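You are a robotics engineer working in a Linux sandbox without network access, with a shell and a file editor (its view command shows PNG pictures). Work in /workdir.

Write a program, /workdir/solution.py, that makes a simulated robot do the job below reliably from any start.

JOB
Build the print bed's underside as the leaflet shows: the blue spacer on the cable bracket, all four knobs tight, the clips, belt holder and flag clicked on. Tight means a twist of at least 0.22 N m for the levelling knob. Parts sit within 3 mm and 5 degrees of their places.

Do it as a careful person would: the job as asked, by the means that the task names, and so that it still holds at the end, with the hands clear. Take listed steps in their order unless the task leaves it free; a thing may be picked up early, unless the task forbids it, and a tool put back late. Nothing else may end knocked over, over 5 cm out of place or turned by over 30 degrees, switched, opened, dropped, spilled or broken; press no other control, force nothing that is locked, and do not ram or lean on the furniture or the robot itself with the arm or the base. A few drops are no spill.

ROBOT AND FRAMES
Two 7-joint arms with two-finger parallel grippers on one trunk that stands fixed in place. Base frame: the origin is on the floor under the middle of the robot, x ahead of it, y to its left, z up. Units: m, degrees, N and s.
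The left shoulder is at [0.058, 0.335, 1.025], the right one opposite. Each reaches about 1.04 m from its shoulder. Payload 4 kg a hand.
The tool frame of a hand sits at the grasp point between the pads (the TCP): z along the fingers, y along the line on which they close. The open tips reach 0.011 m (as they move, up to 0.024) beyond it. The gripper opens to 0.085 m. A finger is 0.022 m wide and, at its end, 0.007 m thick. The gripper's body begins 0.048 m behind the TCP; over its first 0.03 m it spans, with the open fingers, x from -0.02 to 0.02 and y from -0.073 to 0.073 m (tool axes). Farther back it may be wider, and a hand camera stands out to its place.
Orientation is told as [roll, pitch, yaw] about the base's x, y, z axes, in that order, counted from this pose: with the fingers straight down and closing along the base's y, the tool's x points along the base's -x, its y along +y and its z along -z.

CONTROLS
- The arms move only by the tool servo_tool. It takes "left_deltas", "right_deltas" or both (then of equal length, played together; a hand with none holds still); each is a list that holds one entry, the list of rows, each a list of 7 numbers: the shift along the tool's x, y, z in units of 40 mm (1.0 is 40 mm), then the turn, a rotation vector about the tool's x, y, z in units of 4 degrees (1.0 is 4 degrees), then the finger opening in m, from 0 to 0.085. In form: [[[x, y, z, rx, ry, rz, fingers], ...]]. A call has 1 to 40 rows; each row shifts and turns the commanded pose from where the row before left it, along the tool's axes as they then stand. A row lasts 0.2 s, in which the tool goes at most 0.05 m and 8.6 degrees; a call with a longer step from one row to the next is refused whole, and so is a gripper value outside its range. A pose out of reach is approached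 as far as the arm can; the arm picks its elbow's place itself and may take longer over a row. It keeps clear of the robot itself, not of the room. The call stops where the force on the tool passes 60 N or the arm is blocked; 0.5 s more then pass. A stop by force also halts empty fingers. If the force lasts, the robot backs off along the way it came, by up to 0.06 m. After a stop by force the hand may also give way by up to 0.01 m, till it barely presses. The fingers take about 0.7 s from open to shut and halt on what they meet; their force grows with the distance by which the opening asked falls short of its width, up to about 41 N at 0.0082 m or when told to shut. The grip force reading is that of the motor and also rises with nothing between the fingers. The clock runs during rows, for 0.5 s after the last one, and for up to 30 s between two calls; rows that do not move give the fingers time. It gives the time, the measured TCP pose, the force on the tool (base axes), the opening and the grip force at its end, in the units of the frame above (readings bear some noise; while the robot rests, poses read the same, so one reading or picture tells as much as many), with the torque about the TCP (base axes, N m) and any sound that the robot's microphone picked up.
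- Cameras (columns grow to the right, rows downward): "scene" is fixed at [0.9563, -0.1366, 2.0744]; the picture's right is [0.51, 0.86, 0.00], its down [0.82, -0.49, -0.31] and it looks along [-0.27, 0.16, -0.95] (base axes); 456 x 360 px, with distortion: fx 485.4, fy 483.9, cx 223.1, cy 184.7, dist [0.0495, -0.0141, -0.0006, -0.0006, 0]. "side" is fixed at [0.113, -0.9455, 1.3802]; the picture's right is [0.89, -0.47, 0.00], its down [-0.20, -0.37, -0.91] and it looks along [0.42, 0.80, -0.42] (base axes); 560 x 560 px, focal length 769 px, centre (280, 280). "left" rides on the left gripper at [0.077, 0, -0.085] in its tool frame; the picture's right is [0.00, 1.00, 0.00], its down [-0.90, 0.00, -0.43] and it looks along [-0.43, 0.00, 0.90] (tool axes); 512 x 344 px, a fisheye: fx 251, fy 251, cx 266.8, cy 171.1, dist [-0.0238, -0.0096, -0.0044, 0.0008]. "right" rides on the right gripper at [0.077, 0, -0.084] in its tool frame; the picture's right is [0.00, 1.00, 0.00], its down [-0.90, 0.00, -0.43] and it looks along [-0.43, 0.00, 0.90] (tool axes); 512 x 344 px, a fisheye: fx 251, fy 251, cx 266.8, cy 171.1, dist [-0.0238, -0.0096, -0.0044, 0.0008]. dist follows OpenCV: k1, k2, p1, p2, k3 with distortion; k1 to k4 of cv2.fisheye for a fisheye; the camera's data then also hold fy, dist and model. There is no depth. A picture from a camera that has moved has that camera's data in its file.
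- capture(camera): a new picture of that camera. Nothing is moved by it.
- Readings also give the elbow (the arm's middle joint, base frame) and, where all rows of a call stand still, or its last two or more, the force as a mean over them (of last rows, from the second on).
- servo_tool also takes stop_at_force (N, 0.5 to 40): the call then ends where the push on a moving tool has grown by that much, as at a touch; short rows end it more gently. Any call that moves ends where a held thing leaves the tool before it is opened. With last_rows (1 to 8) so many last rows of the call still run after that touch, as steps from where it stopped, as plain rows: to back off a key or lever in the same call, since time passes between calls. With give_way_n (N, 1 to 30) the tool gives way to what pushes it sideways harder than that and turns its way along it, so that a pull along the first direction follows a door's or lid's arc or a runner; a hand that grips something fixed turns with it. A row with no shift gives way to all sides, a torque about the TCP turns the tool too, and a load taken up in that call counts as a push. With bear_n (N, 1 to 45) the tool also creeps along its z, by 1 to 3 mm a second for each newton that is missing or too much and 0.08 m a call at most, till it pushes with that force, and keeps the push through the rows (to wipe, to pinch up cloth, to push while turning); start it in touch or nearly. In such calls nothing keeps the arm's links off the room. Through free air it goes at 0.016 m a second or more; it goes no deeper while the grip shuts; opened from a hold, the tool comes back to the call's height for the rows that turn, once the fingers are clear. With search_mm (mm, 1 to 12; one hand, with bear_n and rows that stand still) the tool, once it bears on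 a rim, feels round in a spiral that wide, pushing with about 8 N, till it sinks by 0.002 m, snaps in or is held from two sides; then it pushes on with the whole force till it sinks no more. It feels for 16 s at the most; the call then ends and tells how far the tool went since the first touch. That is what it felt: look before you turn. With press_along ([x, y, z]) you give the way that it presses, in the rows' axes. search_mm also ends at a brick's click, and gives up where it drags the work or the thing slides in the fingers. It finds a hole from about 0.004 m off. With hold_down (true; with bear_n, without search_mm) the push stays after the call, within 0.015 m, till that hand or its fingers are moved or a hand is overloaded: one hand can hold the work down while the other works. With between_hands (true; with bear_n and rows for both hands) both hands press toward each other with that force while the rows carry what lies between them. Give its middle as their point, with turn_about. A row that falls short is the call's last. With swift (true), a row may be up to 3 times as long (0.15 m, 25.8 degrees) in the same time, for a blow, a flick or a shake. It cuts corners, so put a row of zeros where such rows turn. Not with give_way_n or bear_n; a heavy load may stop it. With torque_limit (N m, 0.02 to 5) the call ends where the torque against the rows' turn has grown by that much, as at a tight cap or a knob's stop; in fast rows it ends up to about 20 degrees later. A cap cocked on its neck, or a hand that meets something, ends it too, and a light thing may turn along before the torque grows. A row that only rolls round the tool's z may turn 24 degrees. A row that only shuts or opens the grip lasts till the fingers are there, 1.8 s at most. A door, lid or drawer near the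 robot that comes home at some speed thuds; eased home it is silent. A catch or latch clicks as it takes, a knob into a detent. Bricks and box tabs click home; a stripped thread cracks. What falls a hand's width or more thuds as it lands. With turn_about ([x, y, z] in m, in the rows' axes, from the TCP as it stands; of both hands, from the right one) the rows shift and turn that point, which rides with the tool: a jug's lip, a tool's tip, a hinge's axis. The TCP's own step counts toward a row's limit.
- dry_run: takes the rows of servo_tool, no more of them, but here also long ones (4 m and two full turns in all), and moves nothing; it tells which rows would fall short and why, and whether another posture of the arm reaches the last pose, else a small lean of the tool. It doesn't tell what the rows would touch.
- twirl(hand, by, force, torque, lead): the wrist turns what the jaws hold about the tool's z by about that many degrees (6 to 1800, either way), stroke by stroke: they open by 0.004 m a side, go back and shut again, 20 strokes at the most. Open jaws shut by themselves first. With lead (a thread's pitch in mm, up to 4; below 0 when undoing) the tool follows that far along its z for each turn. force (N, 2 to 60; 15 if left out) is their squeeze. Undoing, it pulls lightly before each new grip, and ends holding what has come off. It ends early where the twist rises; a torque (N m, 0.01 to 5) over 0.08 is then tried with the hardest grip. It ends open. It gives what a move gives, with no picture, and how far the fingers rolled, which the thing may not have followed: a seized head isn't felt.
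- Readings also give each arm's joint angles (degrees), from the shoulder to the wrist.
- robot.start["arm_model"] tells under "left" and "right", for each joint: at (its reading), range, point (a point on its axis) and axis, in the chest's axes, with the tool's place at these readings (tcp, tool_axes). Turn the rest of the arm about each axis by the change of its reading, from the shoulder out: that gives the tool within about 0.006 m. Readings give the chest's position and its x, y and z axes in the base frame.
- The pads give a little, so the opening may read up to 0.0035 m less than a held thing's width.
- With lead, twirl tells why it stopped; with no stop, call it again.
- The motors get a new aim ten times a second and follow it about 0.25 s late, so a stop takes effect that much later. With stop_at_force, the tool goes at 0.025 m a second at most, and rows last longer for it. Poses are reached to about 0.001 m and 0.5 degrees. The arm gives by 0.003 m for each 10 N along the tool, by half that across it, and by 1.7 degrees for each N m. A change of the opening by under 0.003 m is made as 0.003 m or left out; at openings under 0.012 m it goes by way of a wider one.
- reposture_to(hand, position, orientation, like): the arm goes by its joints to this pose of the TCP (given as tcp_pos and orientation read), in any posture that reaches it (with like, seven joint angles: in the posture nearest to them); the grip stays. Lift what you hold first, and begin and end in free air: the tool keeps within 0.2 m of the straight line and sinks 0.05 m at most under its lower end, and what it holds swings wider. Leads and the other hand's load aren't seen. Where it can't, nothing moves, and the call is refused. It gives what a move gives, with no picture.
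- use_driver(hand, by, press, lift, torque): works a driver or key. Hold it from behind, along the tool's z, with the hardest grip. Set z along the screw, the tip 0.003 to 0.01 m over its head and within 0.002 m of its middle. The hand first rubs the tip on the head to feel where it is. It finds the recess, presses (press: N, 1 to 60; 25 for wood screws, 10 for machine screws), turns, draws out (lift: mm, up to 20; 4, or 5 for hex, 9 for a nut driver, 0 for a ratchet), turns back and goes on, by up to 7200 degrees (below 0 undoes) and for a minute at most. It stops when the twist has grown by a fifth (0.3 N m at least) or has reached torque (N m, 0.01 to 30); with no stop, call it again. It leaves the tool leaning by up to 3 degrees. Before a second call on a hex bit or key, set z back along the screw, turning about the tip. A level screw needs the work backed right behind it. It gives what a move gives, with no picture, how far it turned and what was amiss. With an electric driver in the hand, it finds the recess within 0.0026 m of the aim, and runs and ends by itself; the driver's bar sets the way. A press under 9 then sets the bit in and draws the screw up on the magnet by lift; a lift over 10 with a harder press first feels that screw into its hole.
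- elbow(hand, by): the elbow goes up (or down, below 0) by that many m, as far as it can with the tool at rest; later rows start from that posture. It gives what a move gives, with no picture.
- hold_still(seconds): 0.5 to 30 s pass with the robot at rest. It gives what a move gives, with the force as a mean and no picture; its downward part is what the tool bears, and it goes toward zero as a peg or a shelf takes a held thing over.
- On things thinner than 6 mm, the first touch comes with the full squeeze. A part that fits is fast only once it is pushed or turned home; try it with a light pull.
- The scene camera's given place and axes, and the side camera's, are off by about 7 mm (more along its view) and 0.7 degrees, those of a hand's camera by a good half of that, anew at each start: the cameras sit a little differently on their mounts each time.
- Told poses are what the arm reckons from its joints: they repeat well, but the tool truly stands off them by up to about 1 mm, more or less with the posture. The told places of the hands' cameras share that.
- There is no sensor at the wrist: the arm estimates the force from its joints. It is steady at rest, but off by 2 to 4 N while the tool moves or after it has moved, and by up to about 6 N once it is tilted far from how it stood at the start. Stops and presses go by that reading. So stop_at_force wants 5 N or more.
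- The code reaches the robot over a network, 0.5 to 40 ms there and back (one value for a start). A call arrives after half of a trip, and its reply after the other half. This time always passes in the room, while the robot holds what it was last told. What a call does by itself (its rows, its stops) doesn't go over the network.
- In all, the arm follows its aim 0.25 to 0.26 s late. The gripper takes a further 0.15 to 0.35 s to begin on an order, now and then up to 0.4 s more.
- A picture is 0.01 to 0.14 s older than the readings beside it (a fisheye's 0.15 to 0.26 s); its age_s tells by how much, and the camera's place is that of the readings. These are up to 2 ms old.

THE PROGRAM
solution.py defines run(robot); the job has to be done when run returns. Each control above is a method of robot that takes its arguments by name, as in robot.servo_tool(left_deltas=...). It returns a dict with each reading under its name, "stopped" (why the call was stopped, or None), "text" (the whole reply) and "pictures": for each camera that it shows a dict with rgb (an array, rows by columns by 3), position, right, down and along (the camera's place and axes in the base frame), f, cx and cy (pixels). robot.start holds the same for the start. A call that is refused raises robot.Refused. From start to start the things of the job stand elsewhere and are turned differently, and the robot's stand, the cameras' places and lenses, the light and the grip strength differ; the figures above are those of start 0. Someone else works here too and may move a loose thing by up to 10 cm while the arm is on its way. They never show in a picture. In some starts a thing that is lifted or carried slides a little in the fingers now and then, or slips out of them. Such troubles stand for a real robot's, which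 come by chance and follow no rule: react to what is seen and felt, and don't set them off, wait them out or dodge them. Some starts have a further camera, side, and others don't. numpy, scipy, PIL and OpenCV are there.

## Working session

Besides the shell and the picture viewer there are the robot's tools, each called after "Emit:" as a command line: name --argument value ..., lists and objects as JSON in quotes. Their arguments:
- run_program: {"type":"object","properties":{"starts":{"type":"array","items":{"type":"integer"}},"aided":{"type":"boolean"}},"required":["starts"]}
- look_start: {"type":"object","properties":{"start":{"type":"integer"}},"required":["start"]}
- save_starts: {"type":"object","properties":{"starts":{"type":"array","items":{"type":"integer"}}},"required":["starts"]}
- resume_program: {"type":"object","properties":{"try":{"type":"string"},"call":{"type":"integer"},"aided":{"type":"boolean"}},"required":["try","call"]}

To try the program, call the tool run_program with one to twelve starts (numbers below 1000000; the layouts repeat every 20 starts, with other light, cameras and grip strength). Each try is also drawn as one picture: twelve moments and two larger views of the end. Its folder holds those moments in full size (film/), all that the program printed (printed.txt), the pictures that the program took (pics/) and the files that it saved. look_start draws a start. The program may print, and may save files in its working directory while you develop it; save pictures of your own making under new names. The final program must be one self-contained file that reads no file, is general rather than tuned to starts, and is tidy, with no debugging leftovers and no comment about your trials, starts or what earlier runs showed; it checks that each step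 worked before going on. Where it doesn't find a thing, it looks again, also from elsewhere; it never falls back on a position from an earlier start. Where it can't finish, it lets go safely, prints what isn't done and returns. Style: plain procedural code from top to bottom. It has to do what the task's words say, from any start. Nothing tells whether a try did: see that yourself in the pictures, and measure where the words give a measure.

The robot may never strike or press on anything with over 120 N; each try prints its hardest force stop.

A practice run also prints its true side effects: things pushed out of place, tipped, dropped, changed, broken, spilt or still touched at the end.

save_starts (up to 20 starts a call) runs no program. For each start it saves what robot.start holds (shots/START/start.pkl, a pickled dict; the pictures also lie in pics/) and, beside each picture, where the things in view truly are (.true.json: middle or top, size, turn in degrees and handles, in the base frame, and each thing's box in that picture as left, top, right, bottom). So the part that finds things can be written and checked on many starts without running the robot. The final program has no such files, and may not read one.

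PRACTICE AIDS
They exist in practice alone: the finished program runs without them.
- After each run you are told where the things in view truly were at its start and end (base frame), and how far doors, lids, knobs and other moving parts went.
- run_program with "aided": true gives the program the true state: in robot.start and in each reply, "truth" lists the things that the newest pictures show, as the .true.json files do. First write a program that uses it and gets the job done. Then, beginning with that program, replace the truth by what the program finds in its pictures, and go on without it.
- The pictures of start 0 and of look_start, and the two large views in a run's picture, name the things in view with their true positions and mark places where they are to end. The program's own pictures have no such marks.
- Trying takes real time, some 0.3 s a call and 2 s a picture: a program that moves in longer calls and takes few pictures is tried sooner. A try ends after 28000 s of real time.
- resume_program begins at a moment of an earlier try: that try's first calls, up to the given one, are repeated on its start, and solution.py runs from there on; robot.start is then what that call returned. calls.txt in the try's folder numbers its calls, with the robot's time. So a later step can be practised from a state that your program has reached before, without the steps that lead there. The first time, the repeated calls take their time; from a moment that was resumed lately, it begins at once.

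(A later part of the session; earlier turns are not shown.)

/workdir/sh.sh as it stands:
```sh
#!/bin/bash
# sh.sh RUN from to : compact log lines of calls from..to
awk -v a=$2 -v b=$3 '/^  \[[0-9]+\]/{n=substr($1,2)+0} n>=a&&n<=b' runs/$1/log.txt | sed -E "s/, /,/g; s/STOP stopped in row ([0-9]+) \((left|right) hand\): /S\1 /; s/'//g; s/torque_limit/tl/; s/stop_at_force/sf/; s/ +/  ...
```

Emit:
run_program --starts '[1,2,3,4,5,6,7,8,12,15]'

```text
start 1: the program ran to its end; ended at 958 s after 474 calls; force stops 0; side effects: none; picture: runs/021_start1/film.png
truly, at the start (base frame, m): cable bracket middle [0.827, 0.209, 0.758], turned -180.0 degrees; short bed spacer middle [0.777, 0.225, 0.756], turned -90.0 degrees; long bed spacer middle [0.73, 0.225, 0.758], turned -90.0 degrees; long bed spacer middle [0.683, 0.225, 0.758], turned -90.0 degrees; long bed spacer middle [0.636, 0.225, 0.758], turned -90.0 degrees; bed carriage middle [0.715, 0.363, 0.767], turned -90.0 degrees; linear bearing middle [0.769, -0.213, 0.76], turned -90.0 degrees; linear bearing middle [0.769, -0.273, 0.76], turned -90.0 degrees; linear bearing middle [0.701, -0.273, 0.76], turned -90.0 degrees; levelling knob middle [0.771, -0.073, 0.757], turned -90.0 degrees; levelling knob middle [0.771, -0.143, 0.757], turned -90.0 degrees; levelling knob middle [0.701, -0.073, 0.757], turned -90.0 degrees; levelling knob middle [0.701, -0.143, 0.757], turned -90.0 degrees; bearing clip middle [0.637, -0.202, 0.762], turned -90.0 degrees; bearing clip middle [0.637, -0.272, 0.762], turned -90.0 degrees; bearing clip middle [0.701, -0.212, 0.762], turned -90.0 degrees
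truly, at the end (base frame, m): cable bracket middle [0.783, 0.149, 0.758], turned -92.0 degrees; short bed spacer middle [0.766, 0.149, 0.764], turned -28.0 degrees; long bed spacer middle [0.616, 0.15, 0.762], turned -92.0 degrees; long bed spacer middle [0.764, -0.002, 0.762], turned -88.0 degrees; long bed spacer middle [0.614, 0.001, 0.762], turned -115.0 degrees; bed carriage middle [0.691, 0.074, 0.777], turned -91.0 degrees; linear bearing middle [0.717, 0.111, 0.786], turned -91.0 degrees; linear bearing middle [0.69, 0.037, 0.786], turned 89.0 degrees; linear bearing middle [0.665, 0.112, 0.786], turned -91.0 degrees; levelling knob middle [0.771, -0.073, 0.757], turned -90.0 degrees; levelling knob middle [0.771, -0.143, 0.757], turned -90.0 degrees; levelling knob middle [0.75, 0.053, 0.766], turned -63.0 degrees; levelling knob middle [0.766, 0.149, 0.783], turned -72.0 degrees; bearing clip middle [0.717, 0.111, 0.788], turned -91.0 degrees; bearing clip middle [0.665, 0.112, 0.788], turned -91.0 degrees; bearing clip middle [0.69, 0.037, 0.788], turned 90.0 degrees
cable bracket: it slipped out of the fingers; trying again
blue spacer: it slipped out of the fingers; trying again
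carriage: it slipped out of the fingers; trying again
knob: it slipped out of the fingers; trying again
bearing: it slipped out of the fingers; trying again
bearing: it slipped out of the fingers; trying again
bearing: it slipped out of the fingers; trying again
clip: it slipped out of the fingers; trying again
flag: it slipped out of the fingers; trying again
All parts are fitted.

start 2: the program ran to its end; ended at 1437 s after 719 calls; force stops 0; side effects: none; picture: runs/021_start2/film.png
truly, at the start (base frame, m): cable bracket middle [0.827, 0.209, 0.758], turned -180.0 degrees; short bed spacer middle [0.777, 0.225, 0.756], turned -90.0 degrees; long bed spacer middle [0.73, 0.225, 0.758], turned -90.0 degrees; long bed spacer middle [0.683, 0.225, 0.758], turned -90.0 degrees; long bed spacer middle [0.636, 0.225, 0.758], turned -90.0 degrees; bed carriage middle [0.715, 0.363, 0.767], turned -90.0 degrees; linear bearing middle [0.769, -0.213, 0.76], turned -90.0 degrees; linear bearing middle [0.769, -0.273, 0.76], turned -90.0 degrees; linear bearing middle [0.701, -0.273, 0.76], turned -90.0 degrees; levelling knob middle [0.771, -0.073, 0.757], turned -90.0 degrees; levelling knob middle [0.771, -0.143, 0.757], turned -90.0 degrees; levelling knob middle [0.701, -0.073, 0.757], turned -90.0 degrees; levelling knob middle [0.701, -0.143, 0.757], turned -90.0 degrees; bearing clip middle [0.637, -0.202, 0.762], turned -90.0 degrees; bearing clip middle [0.637, -0.272, 0.762], turned -90.0 degrees; bearing clip middle [0.701, -0.212, 0.762], turned -90.0 degrees
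truly, at the end (base frame, m): cable bracket middle [0.785, 0.157, 0.758], turned -93.0 degrees; short bed spacer middle [0.769, 0.157, 0.764], turned -24.0 degrees; long bed spacer middle [0.617, 0.009, 0.762], turned 89.0 degrees; long bed spacer middle [0.62, 0.159, 0.762], turned -93.0 degrees; long bed spacer middle [0.767, 0.007, 0.762], turned -108.0 degrees; bed carriage middle [0.694, 0.083, 0.777], turned -91.0 degrees; linear bearing middle [0.72, 0.12, 0.786], turned -91.0 degrees; linear bearing middle [0.669, 0.121, 0.786], turned -91.0 degrees; linear bearing middle [0.742, 0.013, 0.762], turned -133.0 degrees; levelling knob middle [0.773, -0.066, 0.757], turned -90.0 degrees; levelling knob middle [0.772, -0.136, 0.757], turned -90.0 degrees; levelling knob middle [0.694, -0.05, 0.757], turned -67.0 degrees; levelling knob middle [0.617, 0.009, 0.783], turned -125.0 degrees; bearing clip middle [0.668, 0.121, 0.788], turned -91.0 degrees; bearing clip middle [0.693, 0.046, 0.788], turned -91.0 degrees; bearing clip middle [0.72, 0.12, 0.788], turned -91.0 degrees
blue spacer: it slipped out of the fingers; trying again
red spacer: it slipped out of the fingers; trying again
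knob: it slipped out of the fingers; trying again
knob: the hand didn't get where it was to go
bearing: it slipped out of the fingers; trying again
bearing: it slipped out of the fingers; trying again
bearing: the fingers met something on the way down; trying again
bearing: the fingers met something on the way down; trying again
GAVE UP no bearing can be found and taken
flag: it slipped out of the fingers; trying again
GAVE UP no flag can be found and taken
All parts are fitted.

start 3: the program ran to its end; ended at 766 s after 367 calls; force stops 0; side effects: none; picture: runs/021_start3/film.png
truly, at the start (base frame, m): cable bracket middle [0.827, 0.209, 0.758], turned -180.0 degrees; short bed spacer middle [0.777, 0.225, 0.756], turned -90.0 degrees; long bed spacer middle [0.73, 0.225, 0.758], turned -90.0 degrees; long bed spacer middle [0.683, 0.225, 0.758], turned -90.0 degrees; long bed spacer middle [0.636, 0.225, 0.758], turned -90.0 degrees; bed carriage middle [0.715, 0.363, 0.767], turned -90.0 degrees; linear bearing middle [0.769, -0.213, 0.76], turned -90.0 degrees; linear bearing middle [0.769, -0.273, 0.76], turned -90.0 degrees; linear bearing middle [0.701, -0.273, 0.76], turned -90.0 degrees; levelling knob middle [0.771, -0.073, 0.757], turned -90.0 degrees; levelling knob middle [0.771, -0.143, 0.757], turned -90.0 degrees; levelling knob middle [0.701, -0.073, 0.757], turned -90.0 degrees; levelling knob middle [0.701, -0.143, 0.757], turned -90.0 degrees; bearing clip middle [0.637, -0.202, 0.762], turned -90.0 degrees; bearing clip middle [0.637, -0.272, 0.762], turned -90.0 degrees; bearing clip middle [0.701, -0.212, 0.762], turned -90.0 degrees
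truly, at the end (base frame, m): cable bracket middle [0.782, 0.149, 0.758], turned -91.0 degrees; short bed spacer middle [0.766, 0.149, 0.764], turned -68.0 degrees; long bed spacer middle [0.616, 0.0, 0.762], turned 132.0 degrees; long bed spacer middle [0.765, -0.001, 0.762], turned -60.0 degrees; long bed spacer middle [0.615, 0.149, 0.762], turned -39.0 degrees; bed carriage middle [0.691, 0.096, 0.769], turned -91.0 degrees; linear bearing middle [0.769, -0.213, 0.76], turned -90.0 degrees; linear bearing middle [0.769, -0.273, 0.76], turned -90.0 degrees; linear bearing middle [0.701, -0.273, 0.76], turned -90.0 degrees; levelling knob middle [0.771, -0.073, 0.757], turned -90.0 degrees; levelling knob middle [0.771, -0.143, 0.757], turned -90.0 degrees; levelling knob middle [0.701, -0.073, 0.757], turned -90.0 degrees; levelling knob middle [0.701, -0.143, 0.757], turned -90.0 degrees; bearing clip middle [0.637, -0.202, 0.762], turned -90.0 degrees; bearing clip middle [0.637, -0.272, 0.762], turned -90.0 degrees; bearing clip middle [0.701, -0.212, 0.762], turned -90.0 degrees
cable bracket: it slipped out of the fingers; trying again
blue spacer: it slipped out of the fingers; trying again
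blue spacer: the fingers didn't get hold of it; trying again
red spacer: it slipped out of the fingers; trying again
red spacer: it slipped out of the fingers; trying again
red spacer: it slipped out of the fingers; trying again
carriage: it slipped out of the fingers; trying again
GAVE UP no carriage can be found and taken
Stopped: no carriage can be found and taken
Not fitted: carriage, knob, bearing, bearing, bearing, clip, clip, clip, belt holder, flag

start 4: the program ran to its end; ended at 2138 s after 1052 calls; force stops 0; side effects: none; picture: runs/021_start4/film.png
truly, at the start (base frame, m): cable bracket middle [0.827, 0.209, 0.758], turned -180.0 degrees; short bed spacer middle [0.777, 0.225, 0.756], turned -90.0 degrees; long bed spacer middle [0.73, 0.225, 0.758], turned -90.0 degrees; long bed spacer middle [0.683, 0.225, 0.758], turned -90.0 degrees; long bed spacer middle [0.636, 0.225, 0.758], turned -90.0 degrees; bed carriage middle [0.715, 0.363, 0.767], turned -90.0 degrees; linear bearing middle [0.769, -0.213, 0.76], turned -90.0 degrees; linear bearing middle [0.769, -0.273, 0.76], turned -90.0 degrees; linear bearing middle [0.701, -0.273, 0.76], turned -90.0 degrees; levelling knob middle [0.771, -0.073, 0.757], turned -90.0 degrees; levelling knob middle [0.771, -0.143, 0.757], turned -90.0 degrees; levelling knob middle [0.701, -0.073, 0.757], turned -90.0 degrees; levelling knob middle [0.701, -0.143, 0.757], turned -90.0 degrees; bearing clip middle [0.637, -0.202, 0.762], turned -90.0 degrees; bearing clip middle [0.637, -0.272, 0.762], turned -90.0 degrees; bearing clip middle [0.701, -0.212, 0.762], turned -90.0 degrees
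truly, at the end (base frame, m): cable bracket middle [0.785, 0.149, 0.758], turned -90.0 degrees; short bed spacer middle [0.769, 0.149, 0.764], turned -19.0 degrees; long bed spacer middle [0.766, -0.001, 0.762], turned -114.0 degrees; long bed spacer middle [0.616, 0.0, 0.762], turned 39.0 degrees; long bed spacer middle [0.618, 0.15, 0.762], turned -88.0 degrees; bed carriage middle [0.693, 0.075, 0.777], turned -91.0 degrees; linear bearing middle [0.699, 0.008, 0.762], turned -92.0 degrees; linear bearing middle [0.668, 0.113, 0.786], turned -91.0 degrees; linear bearing middle [0.692, 0.037, 0.786], turned -91.0 degrees; levelling knob middle [0.773, -0.073, 0.757], turned -90.0 degrees; levelling knob middle [0.773, -0.143, 0.757], turned -90.0 degrees; levelling knob middle [0.766, -0.001, 0.783], turned -31.0 degrees; levelling knob middle [0.703, -0.143, 0.757], turned -90.0 degrees; bearing clip middle [0.692, 0.038, 0.788], turned -91.0 degrees; bearing clip middle [0.639, -0.272, 0.762], turned -90.0 degrees; bearing clip middle [0.667, 0.112, 0.788], turned -91.0 degrees
blue spacer: it slipped out of the fingers; trying again
red spacer: the fingers didn't get hold of it; trying again
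red spacer: it slipped out of the fingers; trying again
bearing: it slipped out of the fingers; trying again
bearing: the fingers met something on the way down; trying again
bearing: the fingers met something on the way down; trying again
bearing: the fingers met something on the way down; trying again
bearing: the fingers met something on the way down; trying again
bearing: the fingers met something on the way down; trying again
bearing: the fingers met something on the way down; trying again
bearing: it slipped out of the fingers; trying again
bearing: the fingers met something on the way down; trying again
bearing: the fingers met something on the way down; trying again
clip: the hand didn't get where it was to go; trying again
clip: the hand didn't get where it was to go; trying again
clip: the hand didn't get where it was to go; trying again
clip: the hand didn't get where it was to go; trying again
clip: the hand didn't get where it was to go; trying again
clip: the hand didn't get where it was to go; trying again
clip: the hand didn't get where it was to go; trying again
clip: the hand didn't get where it was to go; trying again
GAVE UP the clip couldn't be fitted
belt holder: it slipped out of the fingers; trying again
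flag: it slipped out of the fingers; trying again
All parts are fitted.

start 5: the program ran to its end; ended at 858 s after 445 calls; force stops 0; side effects: none; picture: runs/021_start5/film.png
truly, at the start (base frame, m): cable bracket middle [0.827, 0.209, 0.758], turned -180.0 degrees; short bed spacer middle [0.777, 0.225, 0.756], turned -90.0 degrees; long bed spacer middle [0.73, 0.225, 0.758], turned -90.0 degrees; long bed spacer middle [0.683, 0.225, 0.758], turned -90.0 degrees; long bed spacer middle [0.636, 0.225, 0.758], turned -90.0 degrees; bed carriage middle [0.715, 0.363, 0.767], turned -90.0 degrees; linear bearing middle [0.769, -0.213, 0.76], turned -90.0 degrees; linear bearing middle [0.769, -0.273, 0.76], turned -90.0 degrees; linear bearing middle [0.701, -0.273, 0.76], turned -90.0 degrees; levelling knob middle [0.771, -0.073, 0.757], turned -90.0 degrees; levelling knob middle [0.771, -0.143, 0.757], turned -90.0 degrees; levelling knob middle [0.701, -0.073, 0.757], turned -90.0 degrees; levelling knob middle [0.701, -0.143, 0.757], turned -90.0 degrees; bearing clip middle [0.637, -0.202, 0.762], turned -90.0 degrees; bearing clip middle [0.637, -0.272, 0.762], turned -90.0 degrees; bearing clip middle [0.701, -0.212, 0.762], turned -90.0 degrees
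truly, at the end (base frame, m): cable bracket middle [0.782, 0.149, 0.758], turned -91.0 degrees; short bed spacer middle [0.765, 0.149, 0.764], turned -93.0 degrees; long bed spacer middle [0.764, 0.0, 0.762], turned -61.0 degrees; long bed spacer middle [0.614, 0.002, 0.762], turned -171.0 degrees; long bed spacer middle [0.616, 0.152, 0.762], turned 19.0 degrees; bed carriage middle [0.69, 0.075, 0.777], turned -91.0 degrees; linear bearing middle [0.665, 0.114, 0.786], turned -91.0 degrees; linear bearing middle [0.689, 0.037, 0.786], turned -92.0 degrees; linear bearing middle [0.717, 0.112, 0.786], turned -91.0 degrees; levelling knob middle [0.771, -0.072, 0.757], turned -90.0 degrees; levelling knob middle [0.614, 0.002, 0.783], turned -84.0 degrees; levelling knob middle [0.699, -0.073, 0.757], turned -84.0 degrees; levelling knob middle [0.7, -0.142, 0.757], turned -90.0 degrees; bearing clip middle [0.665, 0.113, 0.788], turned -91.0 degrees; bearing clip middle [0.636, -0.271, 0.762], turned -90.0 degrees; bearing clip middle [0.689, 0.038, 0.788], turned -91.0 degrees
cable bracket: it slipped out of the fingers; trying again
red spacer: the fingers didn't get hold of it; trying again
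red spacer: it slipped out of the fingers; trying again
knob: it slipped out of the fingers; trying again
bearing: it slipped out of the fingers; trying again
bearing: it slipped out of the fingers; trying again
clip: the hand didn't get where it was to go; trying again
clip: the hand didn't get where it was to go; trying again
clip: the hand didn't get where it was to go; trying again
clip: the hand didn't get where it was to go; trying again
clip: the hand didn't get where it was to go; trying again
clip: the hand didn't get where it was to go; trying again
clip: the hand didn't get where it was to go; trying again
clip: the hand didn't get where it was to go; trying again
GAVE UP the clip couldn't be fitted
clip: the hand didn't get where it was to go; trying again
All parts are fitted.

start 6: the program ran to its end; ended at 1481 s after 683 calls; force stops 0; side effects: none; picture: runs/021_start6/film.png
truly, at the start (base frame, m): cable bracket middle [0.827, 0.209, 0.758], turned -180.0 degrees; short bed spacer middle [0.777, 0.225, 0.756], turned -90.0 degrees; long bed spacer middle [0.73, 0.225, 0.758], turned -90.0 degrees; long bed spacer middle [0.683, 0.225, 0.758], turned -90.0 degrees; long bed spacer middle [0.636, 0.225, 0.758], turned -90.0 degrees; bed carriage middle [0.715, 0.363, 0.767], turned -90.0 degrees; linear bearing middle [0.769, -0.213, 0.76], turned -90.0 degrees; linear bearing middle [0.769, -0.273, 0.76], turned -90.0 degrees; linear bearing middle [0.701, -0.273, 0.76], turned -90.0 degrees; levelling knob middle [0.771, -0.073, 0.757], turned -90.0 degrees; levelling knob middle [0.771, -0.143, 0.757], turned -90.0 degrees; levelling knob middle [0.701, -0.073, 0.757], turned -90.0 degrees; levelling knob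 middle [0.701, -0.143, 0.757], turned -90.0 degrees; bearing clip middle [0.637, -0.202, 0.762], turned -90.0 degrees; bearing clip middle [0.637, -0.272, 0.762], turned -90.0 degrees; bearing clip middle [0.701, -0.212, 0.762], turned -90.0 degrees
truly, at the end (base frame, m): cable bracket middle [0.782, 0.149, 0.758], turned -92.0 degrees; short bed spacer middle [0.766, 0.149, 0.764], turned -2.0 degrees; long bed spacer middle [0.615, 0.001, 0.762], turned -115.0 degrees; long bed spacer middle [0.764, -0.001, 0.762], turned -79.0 degrees; long bed spacer middle [0.617, 0.151, 0.762], turned -14.0 degrees; bed carriage middle [0.691, 0.074, 0.777], turned -91.0 degrees; linear bearing middle [0.666, 0.112, 0.786], turned -91.0 degrees; linear bearing middle [0.691, 0.037, 0.786], turned -91.0 degrees; linear bearing middle [0.717, 0.111, 0.786], turned -91.0 degrees; levelling knob middle [0.771, -0.073, 0.757], turned -90.0 degrees; levelling knob middle [0.775, -0.142, 0.757], turned -91.0 degrees; levelling knob middle [0.701, -0.075, 0.757], turned -84.0 degrees; levelling knob middle [0.614, 0.001, 0.783], turned -110.0 degrees; bearing clip middle [0.718, 0.111, 0.788], turned -91.0 degrees; bearing clip middle [0.666, 0.112, 0.788], turned -91.0 degrees; bearing clip middle [0.654, 0.051, 0.781], turned 89.0 degrees
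cable bracket: it slipped out of the fingers; trying again
blue spacer: it slipped out of the fingers; trying again
red spacer: it slipped out of the fingers; trying again
red spacer: it slipped out of the fingers; trying again
knob: it slipped out of the fingers; trying again
bearing: it slipped out of the fingers; trying again
clip: it slipped out of the fingers; trying again
GAVE UP no clip can be found and taken
belt holder: it slipped out of the fingers; trying again
flag: it doesn't go into its place; trying again
flag: it doesn't go into its place; trying again
flag: it isn't home; trying again
flag: the fingers didn't get hold of it; trying again
flag: the fingers didn't get hold of it; trying again
flag: the fingers didn't get hold of it; trying again
flag: the fingers didn't get hold of it; trying again
flag: the fingers didn't get hold of it; trying again
GAVE UP the flag couldn't be fitted
All parts are fitted.

start 7: the program ran to its end; ended at 915 s after 496 calls; force stops 0; side effects: none; picture: runs/021_start7/film.png
truly, at the start (base frame, m): cable bracket middle [0.827, 0.209, 0.758], turned -180.0 degrees; short bed spacer middle [0.777, 0.225, 0.756], turned -90.0 degrees; long bed spacer middle [0.73, 0.225, 0.758], turned -90.0 degrees; long bed spacer middle [0.683, 0.225, 0.758], turned -90.0 degrees; long bed spacer middle [0.636, 0.225, 0.758], turned -90.0 degrees; bed carriage middle [0.715, 0.363, 0.767], turned -90.0 degrees; linear bearing middle [0.769, -0.213, 0.76], turned -90.0 degrees; linear bearing middle [0.769, -0.273, 0.76], turned -90.0 degrees; linear bearing middle [0.701, -0.273, 0.76], turned -90.0 degrees; levelling knob middle [0.771, -0.073, 0.757], turned -90.0 degrees; levelling knob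 middle [0.771, -0.143, 0.757], turned -90.0 degrees; levelling knob middle [0.701, -0.073, 0.757], turned -90.0 degrees; levelling knob middle [0.701, -0.143, 0.757], turned -90.0 degrees; bearing clip middle [0.637, -0.202, 0.762], turned -90.0 degrees; bearing clip middle [0.637, -0.272, 0.762], turned -90.0 degrees; bearing clip middle [0.701, -0.212, 0.762], turned -90.0 degrees
truly, at the end (base frame, m): cable bracket middle [0.783, 0.149, 0.758], turned -92.0 degrees; short bed spacer middle [0.767, 0.15, 0.764], turned -100.0 degrees; long bed spacer middle [0.616, 0.151, 0.762], turned -56.0 degrees; long bed spacer middle [0.615, 0.002, 0.762], turned -37.0 degrees; long bed spacer middle [0.765, 0.0, 0.762], turned -105.0 degrees; bed carriage middle [0.691, 0.076, 0.777], turned -91.0 degrees; linear bearing middle [0.665, 0.113, 0.786], turned -91.0 degrees; linear bearing middle [0.691, 0.04, 0.786], turned -91.0 degrees; linear bearing middle [0.717, 0.114, 0.786], turned -90.0 degrees; levelling knob middle [0.771, -0.073, 0.757], turned -90.0 degrees; levelling knob middle [0.771, -0.143, 0.757], turned -90.0 degrees; levelling knob middle [0.691, -0.069, 0.757], turned -78.0 degrees; levelling knob middle [0.765, 0.0, 0.783], turned -91.0 degrees; bearing clip middle [0.717, 0.113, 0.788], turned -90.0 degrees; bearing clip middle [0.69, 0.039, 0.788], turned -90.0 degrees; bearing clip middle [0.665, 0.113, 0.788], turned -90.0 degrees
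cable bracket: it slipped out of the fingers; trying again
red spacer: it slipped out of the fingers; trying again
knob: it slipped out of the fingers; trying again
bearing: it slipped out of the fingers; trying again
bearing: it slipped out of the fingers; trying again
bearing: it slipped out of the fingers; trying again
belt holder: it slipped out of the fingers; trying again
All parts are fitted.

start 8: the program ran to its end; ended at 778 s after 398 calls; force stops 0; side effects: none; picture: runs/021_start8/film.png
truly, at the start (base frame, m): cable bracket middle [0.827, 0.209, 0.758], turned -180.0 degrees; short bed spacer middle [0.777, 0.225, 0.756], turned -90.0 degrees; long bed spacer middle [0.73, 0.225, 0.758], turned -90.0 degrees; long bed spacer middle [0.683, 0.225, 0.758], turned -90.0 degrees; long bed spacer middle [0.636, 0.225, 0.758], turned -90.0 degrees; bed carriage middle [0.715, 0.363, 0.767], turned -90.0 degrees; linear bearing middle [0.769, -0.213, 0.76], turned -90.0 degrees; linear bearing middle [0.769, -0.273, 0.76], turned -90.0 degrees; linear bearing middle [0.701, -0.273, 0.76], turned -90.0 degrees; levelling knob middle [0.771, -0.073, 0.757], turned -90.0 degrees; levelling knob middle [0.771, -0.143, 0.757], turned -90.0 degrees; levelling knob middle [0.701, -0.073, 0.757], turned -90.0 degrees; levelling knob middle [0.701, -0.143, 0.757], turned -90.0 degrees; bearing clip middle [0.637, -0.202, 0.762], turned -90.0 degrees; bearing clip middle [0.637, -0.272, 0.762], turned -90.0 degrees; bearing clip middle [0.701, -0.212, 0.762], turned -90.0 degrees
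truly, at the end (base frame, m): cable bracket middle [0.787, 0.157, 0.758], turned -92.0 degrees; short bed spacer middle [0.771, 0.158, 0.764], turned -94.0 degrees; long bed spacer middle [0.622, 0.161, 0.762], turned -48.0 degrees; long bed spacer middle [0.618, 0.011, 0.762], turned 38.0 degrees; long bed spacer middle [0.768, 0.008, 0.762], turned -109.0 degrees; bed carriage middle [0.695, 0.084, 0.777], turned -91.0 degrees; linear bearing middle [0.722, 0.12, 0.786], turned -92.0 degrees; linear bearing middle [0.67, 0.121, 0.786], turned -91.0 degrees; linear bearing middle [0.694, 0.046, 0.786], turned -91.0 degrees; levelling knob middle [0.775, -0.065, 0.757], turned -90.0 degrees; levelling knob middle [0.774, -0.135, 0.757], turned -90.0 degrees; levelling knob middle [0.666, -0.031, 0.757], turned -106.0 degrees; levelling knob middle [0.619, 0.011, 0.783], turned -76.0 degrees; bearing clip middle [0.695, 0.047, 0.788], turned -91.0 degrees; bearing clip middle [0.722, 0.121, 0.788], turned -91.0 degrees; bearing clip middle [0.67, 0.122, 0.788], turned -91.0 degrees
red spacer: it slipped out of the fingers; trying again
knob: it slipped out of the fingers; trying again
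bearing: it slipped out of the fingers; trying again
bearing: it slipped out of the fingers; trying again
bearing: it slipped out of the fingers; trying again
clip: it slipped out of the fingers; trying again
belt holder: it slipped out of the fingers; trying again
All parts are fitted.

start 12: the program ran to its end; ended at 791 s after 420 calls; force stops 0; side effects: none; picture: runs/021_start12/film.png
truly, at the start (base frame, m): cable bracket middle [0.827, 0.209, 0.758], turned -180.0 degrees; short bed spacer middle [0.777, 0.225, 0.756], turned -90.0 degrees; long bed spacer middle [0.73, 0.225, 0.758], turned -90.0 degrees; long bed spacer middle [0.683, 0.225, 0.758], turned -90.0 degrees; long bed spacer middle [0.636, 0.225, 0.758], turned -90.0 degrees; bed carriage middle [0.715, 0.363, 0.767], turned -90.0 degrees; linear bearing middle [0.769, -0.213, 0.76], turned -90.0 degrees; linear bearing middle [0.769, -0.273, 0.76], turned -90.0 degrees; linear bearing middle [0.701, -0.273, 0.76], turned -90.0 degrees; levelling knob middle [0.771, -0.073, 0.757], turned -90.0 degrees; levelling knob middle [0.771, -0.143, 0.757], turned -90.0 degrees; levelling knob middle [0.701, -0.073, 0.757], turned -90.0 degrees; levelling knob middle [0.701, -0.143, 0.757], turned -90.0 degrees; bearing clip middle [0.637, -0.202, 0.762], turned -90.0 degrees; bearing clip middle [0.637, -0.272, 0.762], turned -90.0 degrees; bearing clip middle [0.701, -0.212, 0.762], turned -90.0 degrees
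truly, at the end (base frame, m): cable bracket middle [0.781, 0.15, 0.758], turned -90.0 degrees; short bed spacer middle [0.765, 0.15, 0.764], turned -89.0 degrees; long bed spacer middle [0.615, 0.15, 0.762], turned -51.0 degrees; long bed spacer middle [0.765, 0.0, 0.762], turned -108.0 degrees; long bed spacer middle [0.615, 0.0, 0.762], turned 42.0 degrees; bed carriage middle [0.712, 0.319, 0.767], turned -90.0 degrees; linear bearing middle [0.769, -0.213, 0.76], turned -90.0 degrees; linear bearing middle [0.769, -0.273, 0.76], turned -90.0 degrees; linear bearing middle [0.701, -0.273, 0.76], turned -90.0 degrees; levelling knob middle [0.771, -0.073, 0.757], turned -90.0 degrees; levelling knob middle [0.771, -0.143, 0.757], turned -90.0 degrees; levelling knob middle [0.701, -0.073, 0.757], turned -90.0 degrees; levelling knob middle [0.701, -0.143, 0.757], turned -90.0 degrees; bearing clip middle [0.637, -0.202, 0.762], turned -90.0 degrees; bearing clip middle [0.637, -0.272, 0.762], turned -90.0 degrees; bearing clip middle [0.701, -0.212, 0.762], turned -90.0 degrees
red spacer: it slipped out of the fingers; trying again
carriage: it slipped out of the fingers; trying again
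carriage: the fingers met something on the way down; trying again
carriage: the fingers met something on the way down; trying again
carriage: the fingers met something on the way down; trying again
carriage: the fingers met something on the way down; trying again
carriage: the fingers met something on the way down; trying again
carriage: the fingers met something on the way down; trying again
carriage: the fingers met something on the way down; trying again
GAVE UP the carriage couldn't be fitted
Stopped: the carriage couldn't be fitted
Not fitted: carriage, knob, bearing, bearing, bearing, clip, clip, clip, belt holder, flag

start 15: the program ran to its end; ended at 1345 s after 678 calls; force stops 0; side effects: none; picture: runs/021_start15/film.png
truly, at the start (base frame, m): cable bracket middle [0.827, 0.209, 0.758], turned -180.0 degrees; short bed spacer middle [0.777, 0.225, 0.756], turned -90.0 degrees; long bed spacer middle [0.73, 0.225, 0.758], turned -90.0 degrees; long bed spacer middle [0.683, 0.225, 0.758], turned -90.0 degrees; long bed spacer middle [0.636, 0.225, 0.758], turned -90.0 degrees; bed carriage middle [0.715, 0.363, 0.767], turned -90.0 degrees; linear bearing middle [0.769, -0.213, 0.76], turned -90.0 degrees; linear bearing middle [0.769, -0.273, 0.76], turned -90.0 degrees; linear bearing middle [0.701, -0.273, 0.76], turned -90.0 degrees; levelling knob middle [0.771, -0.073, 0.757], turned -90.0 degrees; levelling knob middle [0.771, -0.143, 0.757], turned -90.0 degrees; levelling knob middle [0.701, -0.073, 0.757], turned -90.0 degrees; levelling knob middle [0.701, -0.143, 0.757], turned -90.0 degrees; bearing clip middle [0.637, -0.202, 0.762], turned -90.0 degrees; bearing clip middle [0.637, -0.272, 0.762], turned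 -90.0 degrees; bearing clip middle [0.701, -0.212, 0.762], turned -90.0 degrees
truly, at the end (base frame, m): cable bracket middle [0.784, 0.152, 0.758], turned -91.0 degrees; short bed spacer middle [0.768, 0.152, 0.764], turned -17.0 degrees; long bed spacer middle [0.616, 0.003, 0.762], turned -114.0 degrees; long bed spacer middle [0.617, 0.154, 0.762], turned -96.0 degrees; long bed spacer middle [0.766, 0.002, 0.762], turned -104.0 degrees; bed carriage middle [0.692, 0.078, 0.777], turned -91.0 degrees; linear bearing middle [0.667, 0.116, 0.786], turned -91.0 degrees; linear bearing middle [0.718, 0.115, 0.786], turned -91.0 degrees; linear bearing middle [0.692, 0.041, 0.786], turned 89.0 degrees; levelling knob middle [0.773, -0.07, 0.757], turned -90.0 degrees; levelling knob middle [0.773, -0.14, 0.757], turned -90.0 degrees; levelling knob middle [0.728, -0.027, 0.757], turned -39.0 degrees; levelling knob middle [0.766, 0.002, 0.783], turned -74.0 degrees; bearing clip middle [0.691, 0.041, 0.788], turned 89.0 degrees; bearing clip middle [0.718, 0.114, 0.788], turned -90.0 degrees; bearing clip middle [0.666, 0.115, 0.788], turned 89.0 degrees
cable bracket: it slipped out of the fingers; trying again
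blue spacer: it slipped out of the fingers; trying again
knob: it slipped out of the fingers; trying again
bearing: it slipped out of the fingers; trying again
bearing: it slipped out of the fingers; trying again
clip: it slipped out of the fingers; trying again
clip: it slipped out of the fingers; trying again
belt holder: it slipped out of the fingers; trying again
flag: it slipped out of the fingers; trying again
flag: the fingers didn't get hold of it; trying again
GAVE UP no flag can be found and taken
All parts are fitted.
```

```bash
cd /workdir
n=$(grep -B3 "SETBACK the hand didn" runs/021_start5/log.txt | grep -oE "^  \[[0-9]+" | head -1 | tr -d ' ['); ./sh.sh 021_start5 $((n-4)) $((n+4)) 200;  n=$(grep -B3 "SETBACK the hand didn" runs/021_start4/log.txt | grep -oE "^  \[[0-9]+" | head -1 | tr -d ' ['); ./sh.sh 021_start4 $((n-3)) $((n+3)) 200
```

```text
 [315] t608.3 l 1 {sf: 11} [689.3,39.5,808.2] [0.0,4.5,88.2] F [-1.8,1.2,8.0] Tz 0.0 g 29.3 44.9 q7 62 
 down 11 off [-0.2,0.1,1.6] entry 6.5
 home off [-0.2,-0.2,1.3] 
 [316] t610.0 l 2 [689.3,39.5,808.2] [-0.1,4.3,88.2] F [-0.1,1.4,4.1] Tz 0.0 g 40.4 0.1 q7 62 
 [317] t612.1 l 8 [689.1,39.9,854.3] [-0.1,4.3,88.2] F [0.4,0.1,1.2] Tz -0.26 g 40.4 0.1 q7 63 
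 shot 318 left
 follow carriage 0.66 [690.7,75.5,770.6] rpy [0.0,-0.0,-1.3]
 lift 0.0 0.67 True [-0.3,-0.4,-0.3] rpy [0.1,-0.1,-0.1]
 lift 2.0 0.61 True [-0.3,-0.7,1.3] rpy [0.1,-0.1,-0.9]
 lift 4.0 0.55 True [-0.0,-1.0,3.1] rpy [0.2,0.0,-2.9]
 lift 6.0 0.28 False [-0.1,-0.0,5.7] rpy [0.0,0.0,-1.1]
 lift 8.0 0.25 False [0.2,-0.2,8.0] rpy [0.0,0.1,0.0]
 check bearing 0.67 [-0.3,-0.4,-0.3] rpy [0.1,-0.1,-0.1]
STEP 10 clip call 318 t 612.1
 [319] t615.5 l 16 [632.4,-188.5,840.3] [-1.6,18.8,174.7] F [-1.3,0.5,-0.1] Tz -0.23 g 51.6 0.0 q7 -45 {left hand out of reach,approached as far as the arm can: row 13 (row 13: the arm would meet the 
 [320] t616.3 l 4 [632.5,-188.5,840.9] [-1.6,18.8,174.6] F [-1.3,0.9,-0.2] Tz -0.28 g 51.6 0.1 q7 -45 {left hand out of reach,approached as far as the arm can: row 1 (row 1: the arm would meet the oth
 [321] t617.0 l 4 [632.5,-188.5,840.9] [-1.6,18.8,174.6] F [-1.3,0.9,-0.2] Tz -0.27 g 51.6 0.1 q7 -45 {left hand out of reach,approached as far as the arm can: row 1 (row 1: the arm would meet the oth
 SETBACK the hand didnt get where it was to go
 [322] t622.5 l 25 [705.0,110.1,873.5] [0.2,-5.2,11.4] F [-2.5,0.0,2.0] Tz 0.01 g 51.6 0.1 q7 136 
 shot 323 left
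 follow carriage 0.64 [690.1,75.7,770.6] rpy [0.0,0.0,-1.2]
 follow carriage 0.63 [690.1,75.7,770.6] rpy [0.0,0.0,-1.2]
 lift 0.0 0.32 False [-0.1,-0.1,-0.2] rpy [0.3,0.0,-0.1]
 lift 2.0 0.29 False [0.0,-0.1,2.1] rpy [0.2,-0.0,0.9]
 lift 4.0 0.29 False [0.1,-0.1,4.2] rpy [0.1,0.1,1.6]
 lift 6.0 0.33 False [0.2,-0.2,6.2] rpy [0.1,0.1,0.8]
 lift 8.0 0.33 False [-0.2,-0.2,7.7] rpy [-0.0,-0.1,1.1]
 check clip 0.0 False
 [902] t1840.2 l 2 [691.4,38.3,804.7] [-0.2,3.7,89.0] F [-0.5,0.5,0.6] Tz 0.17 g 39.6 0.1 q7 78 
 [903] t1842.3 l 8 [691.2,38.0,855.1] [-0.2,3.7,89.0] F [0.5,0.9,-0.6] Tz 0.09 g 39.6 0.0 q7 77 
 shot 904 left
 follow carriage 0.62 [691.7,74.0,771.2] rpy [0.0,0.0,-0.9]
 lift 0.0 0.64 True [0.1,-0.6,-0.4] rpy [0.1,-0.0,0.1]
 lift 2.0 0.48 True [0.2,-0.5,1.7] rpy [0.1,0.1,-2.9]
 lift 4.0 0.44 True [0.2,-0.8,3.2] rpy [0.1,0.1,-2.1]
 lift 6.0 0.26 False [0.0,0.2,6.1] rpy [-0.0,0.1,-0.6]
 lift 8.0 0.23 False [0.2,-0.2,7.8] rpy [0.0,0.1,0.1]
 check bearing 0.64 [0.1,-0.6,-0.4] rpy [0.1,-0.0,0.1]
STEP 10 clip call 904 t 1842.3
 [905] t1845.6 l 15 [634.0,-192.1,841.4] [-1.4,19.2,175.1] F [-2.2,0.4,-1.1] Tz 0.07 g 51.5 0.1 q7 -33 {left hand out of reach,approached as far as the arm can: row 12 (row 12: the arm would meet the 
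 [906] t1846.3 l 4 [633.9,-192.2,842.0] [-1.4,19.2,175.0] F [-2.5,0.5,-1.1] Tz 0.05 g 51.5 0.1 q7 -33 {left hand out of reach,approached as far as the arm can: row 1 (row 1: the arm would meet the oth
 [907] t1847.0 l 4 [634.0,-192.2,842.0] [-1.4,19.2,175.0] F [-2.5,0.4,-1.0] Tz 0.05 g 51.5 0.0 q7 -33 {left hand out of reach,approached as far as the arm can: row 1 (row 1: the arm would meet the oth
 SETBACK the hand didnt get where it was to go
 [908] t1852.5 l 25 [706.0,108.4,871.8] [-0.3,-4.8,11.3] F [-2.2,-0.2,-0.3] Tz 0.09 g 51.5 0.0 q7 154 
 shot 909 left
 follow carriage 0.56 [691.6,74.5,771.1] rpy [0.0,0.0,-0.9]
 follow carriage 0.56 [691.6,74.5,771.2] rpy [0.0,0.0,-0.9]
 lift 0.0 0.34 False [-0.3,0.2,-0.4] rpy [-0.0,-0.1,-0.1]
 lift 2.0 0.29 False [-0.4,0.2,1.5] rpy [-0.0,-0.1,0.0]
 lift 4.0 0.31 False [0.4,0.2,4.4] rpy [-0.1,0.2,0.1]
 lift 6.0 0.31 False [0.1,0.1,6.1] rpy [-0.0,0.1,-0.3]
 lift 8.0 0.32 False [0.2,0.2,8.0] rpy [0.1,0.1,-0.6]
 check clip 0.0 False
```

```bash
cd /workdir && ls && wc -l src/*.py
```

```text
ba.json
ba.py
base0.py
base1.py
build.py
ds.py
e2.py
e3.py
e4.py
e5.py
e6.py
e7.py
ed.py
ev.sh
evd.py
exp1.py
fb.py
fit0.py
geo.py
kin.py
ld.py
lint.py
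mk.sh
o1.py
o2.py
pics
runs
sh.sh
sheet.py
shots
shw.py
solution.py
src
start0
t1.py
t2.py
t20.py
t21.py
t22.py
t23.py
t24.py
t25.py
t26.py
t27.py
t28.py
t29.py
t3.py
t4.py
t5.py
t6.py
t7.py
t8.py
t9.py
tb.py
tmp
v.py
x1.py
xb.py
y1.py
y2.py
y3.py
   76 src/a_head.py
  148 src/b_models.py
  444 src/c_vision.py
  170 src/d_motion.py
  278 src/e_find.py
  240 src/f_grip.py
  354 src/g_fit.py
   67 src/z_dev.py
 1777 total
```

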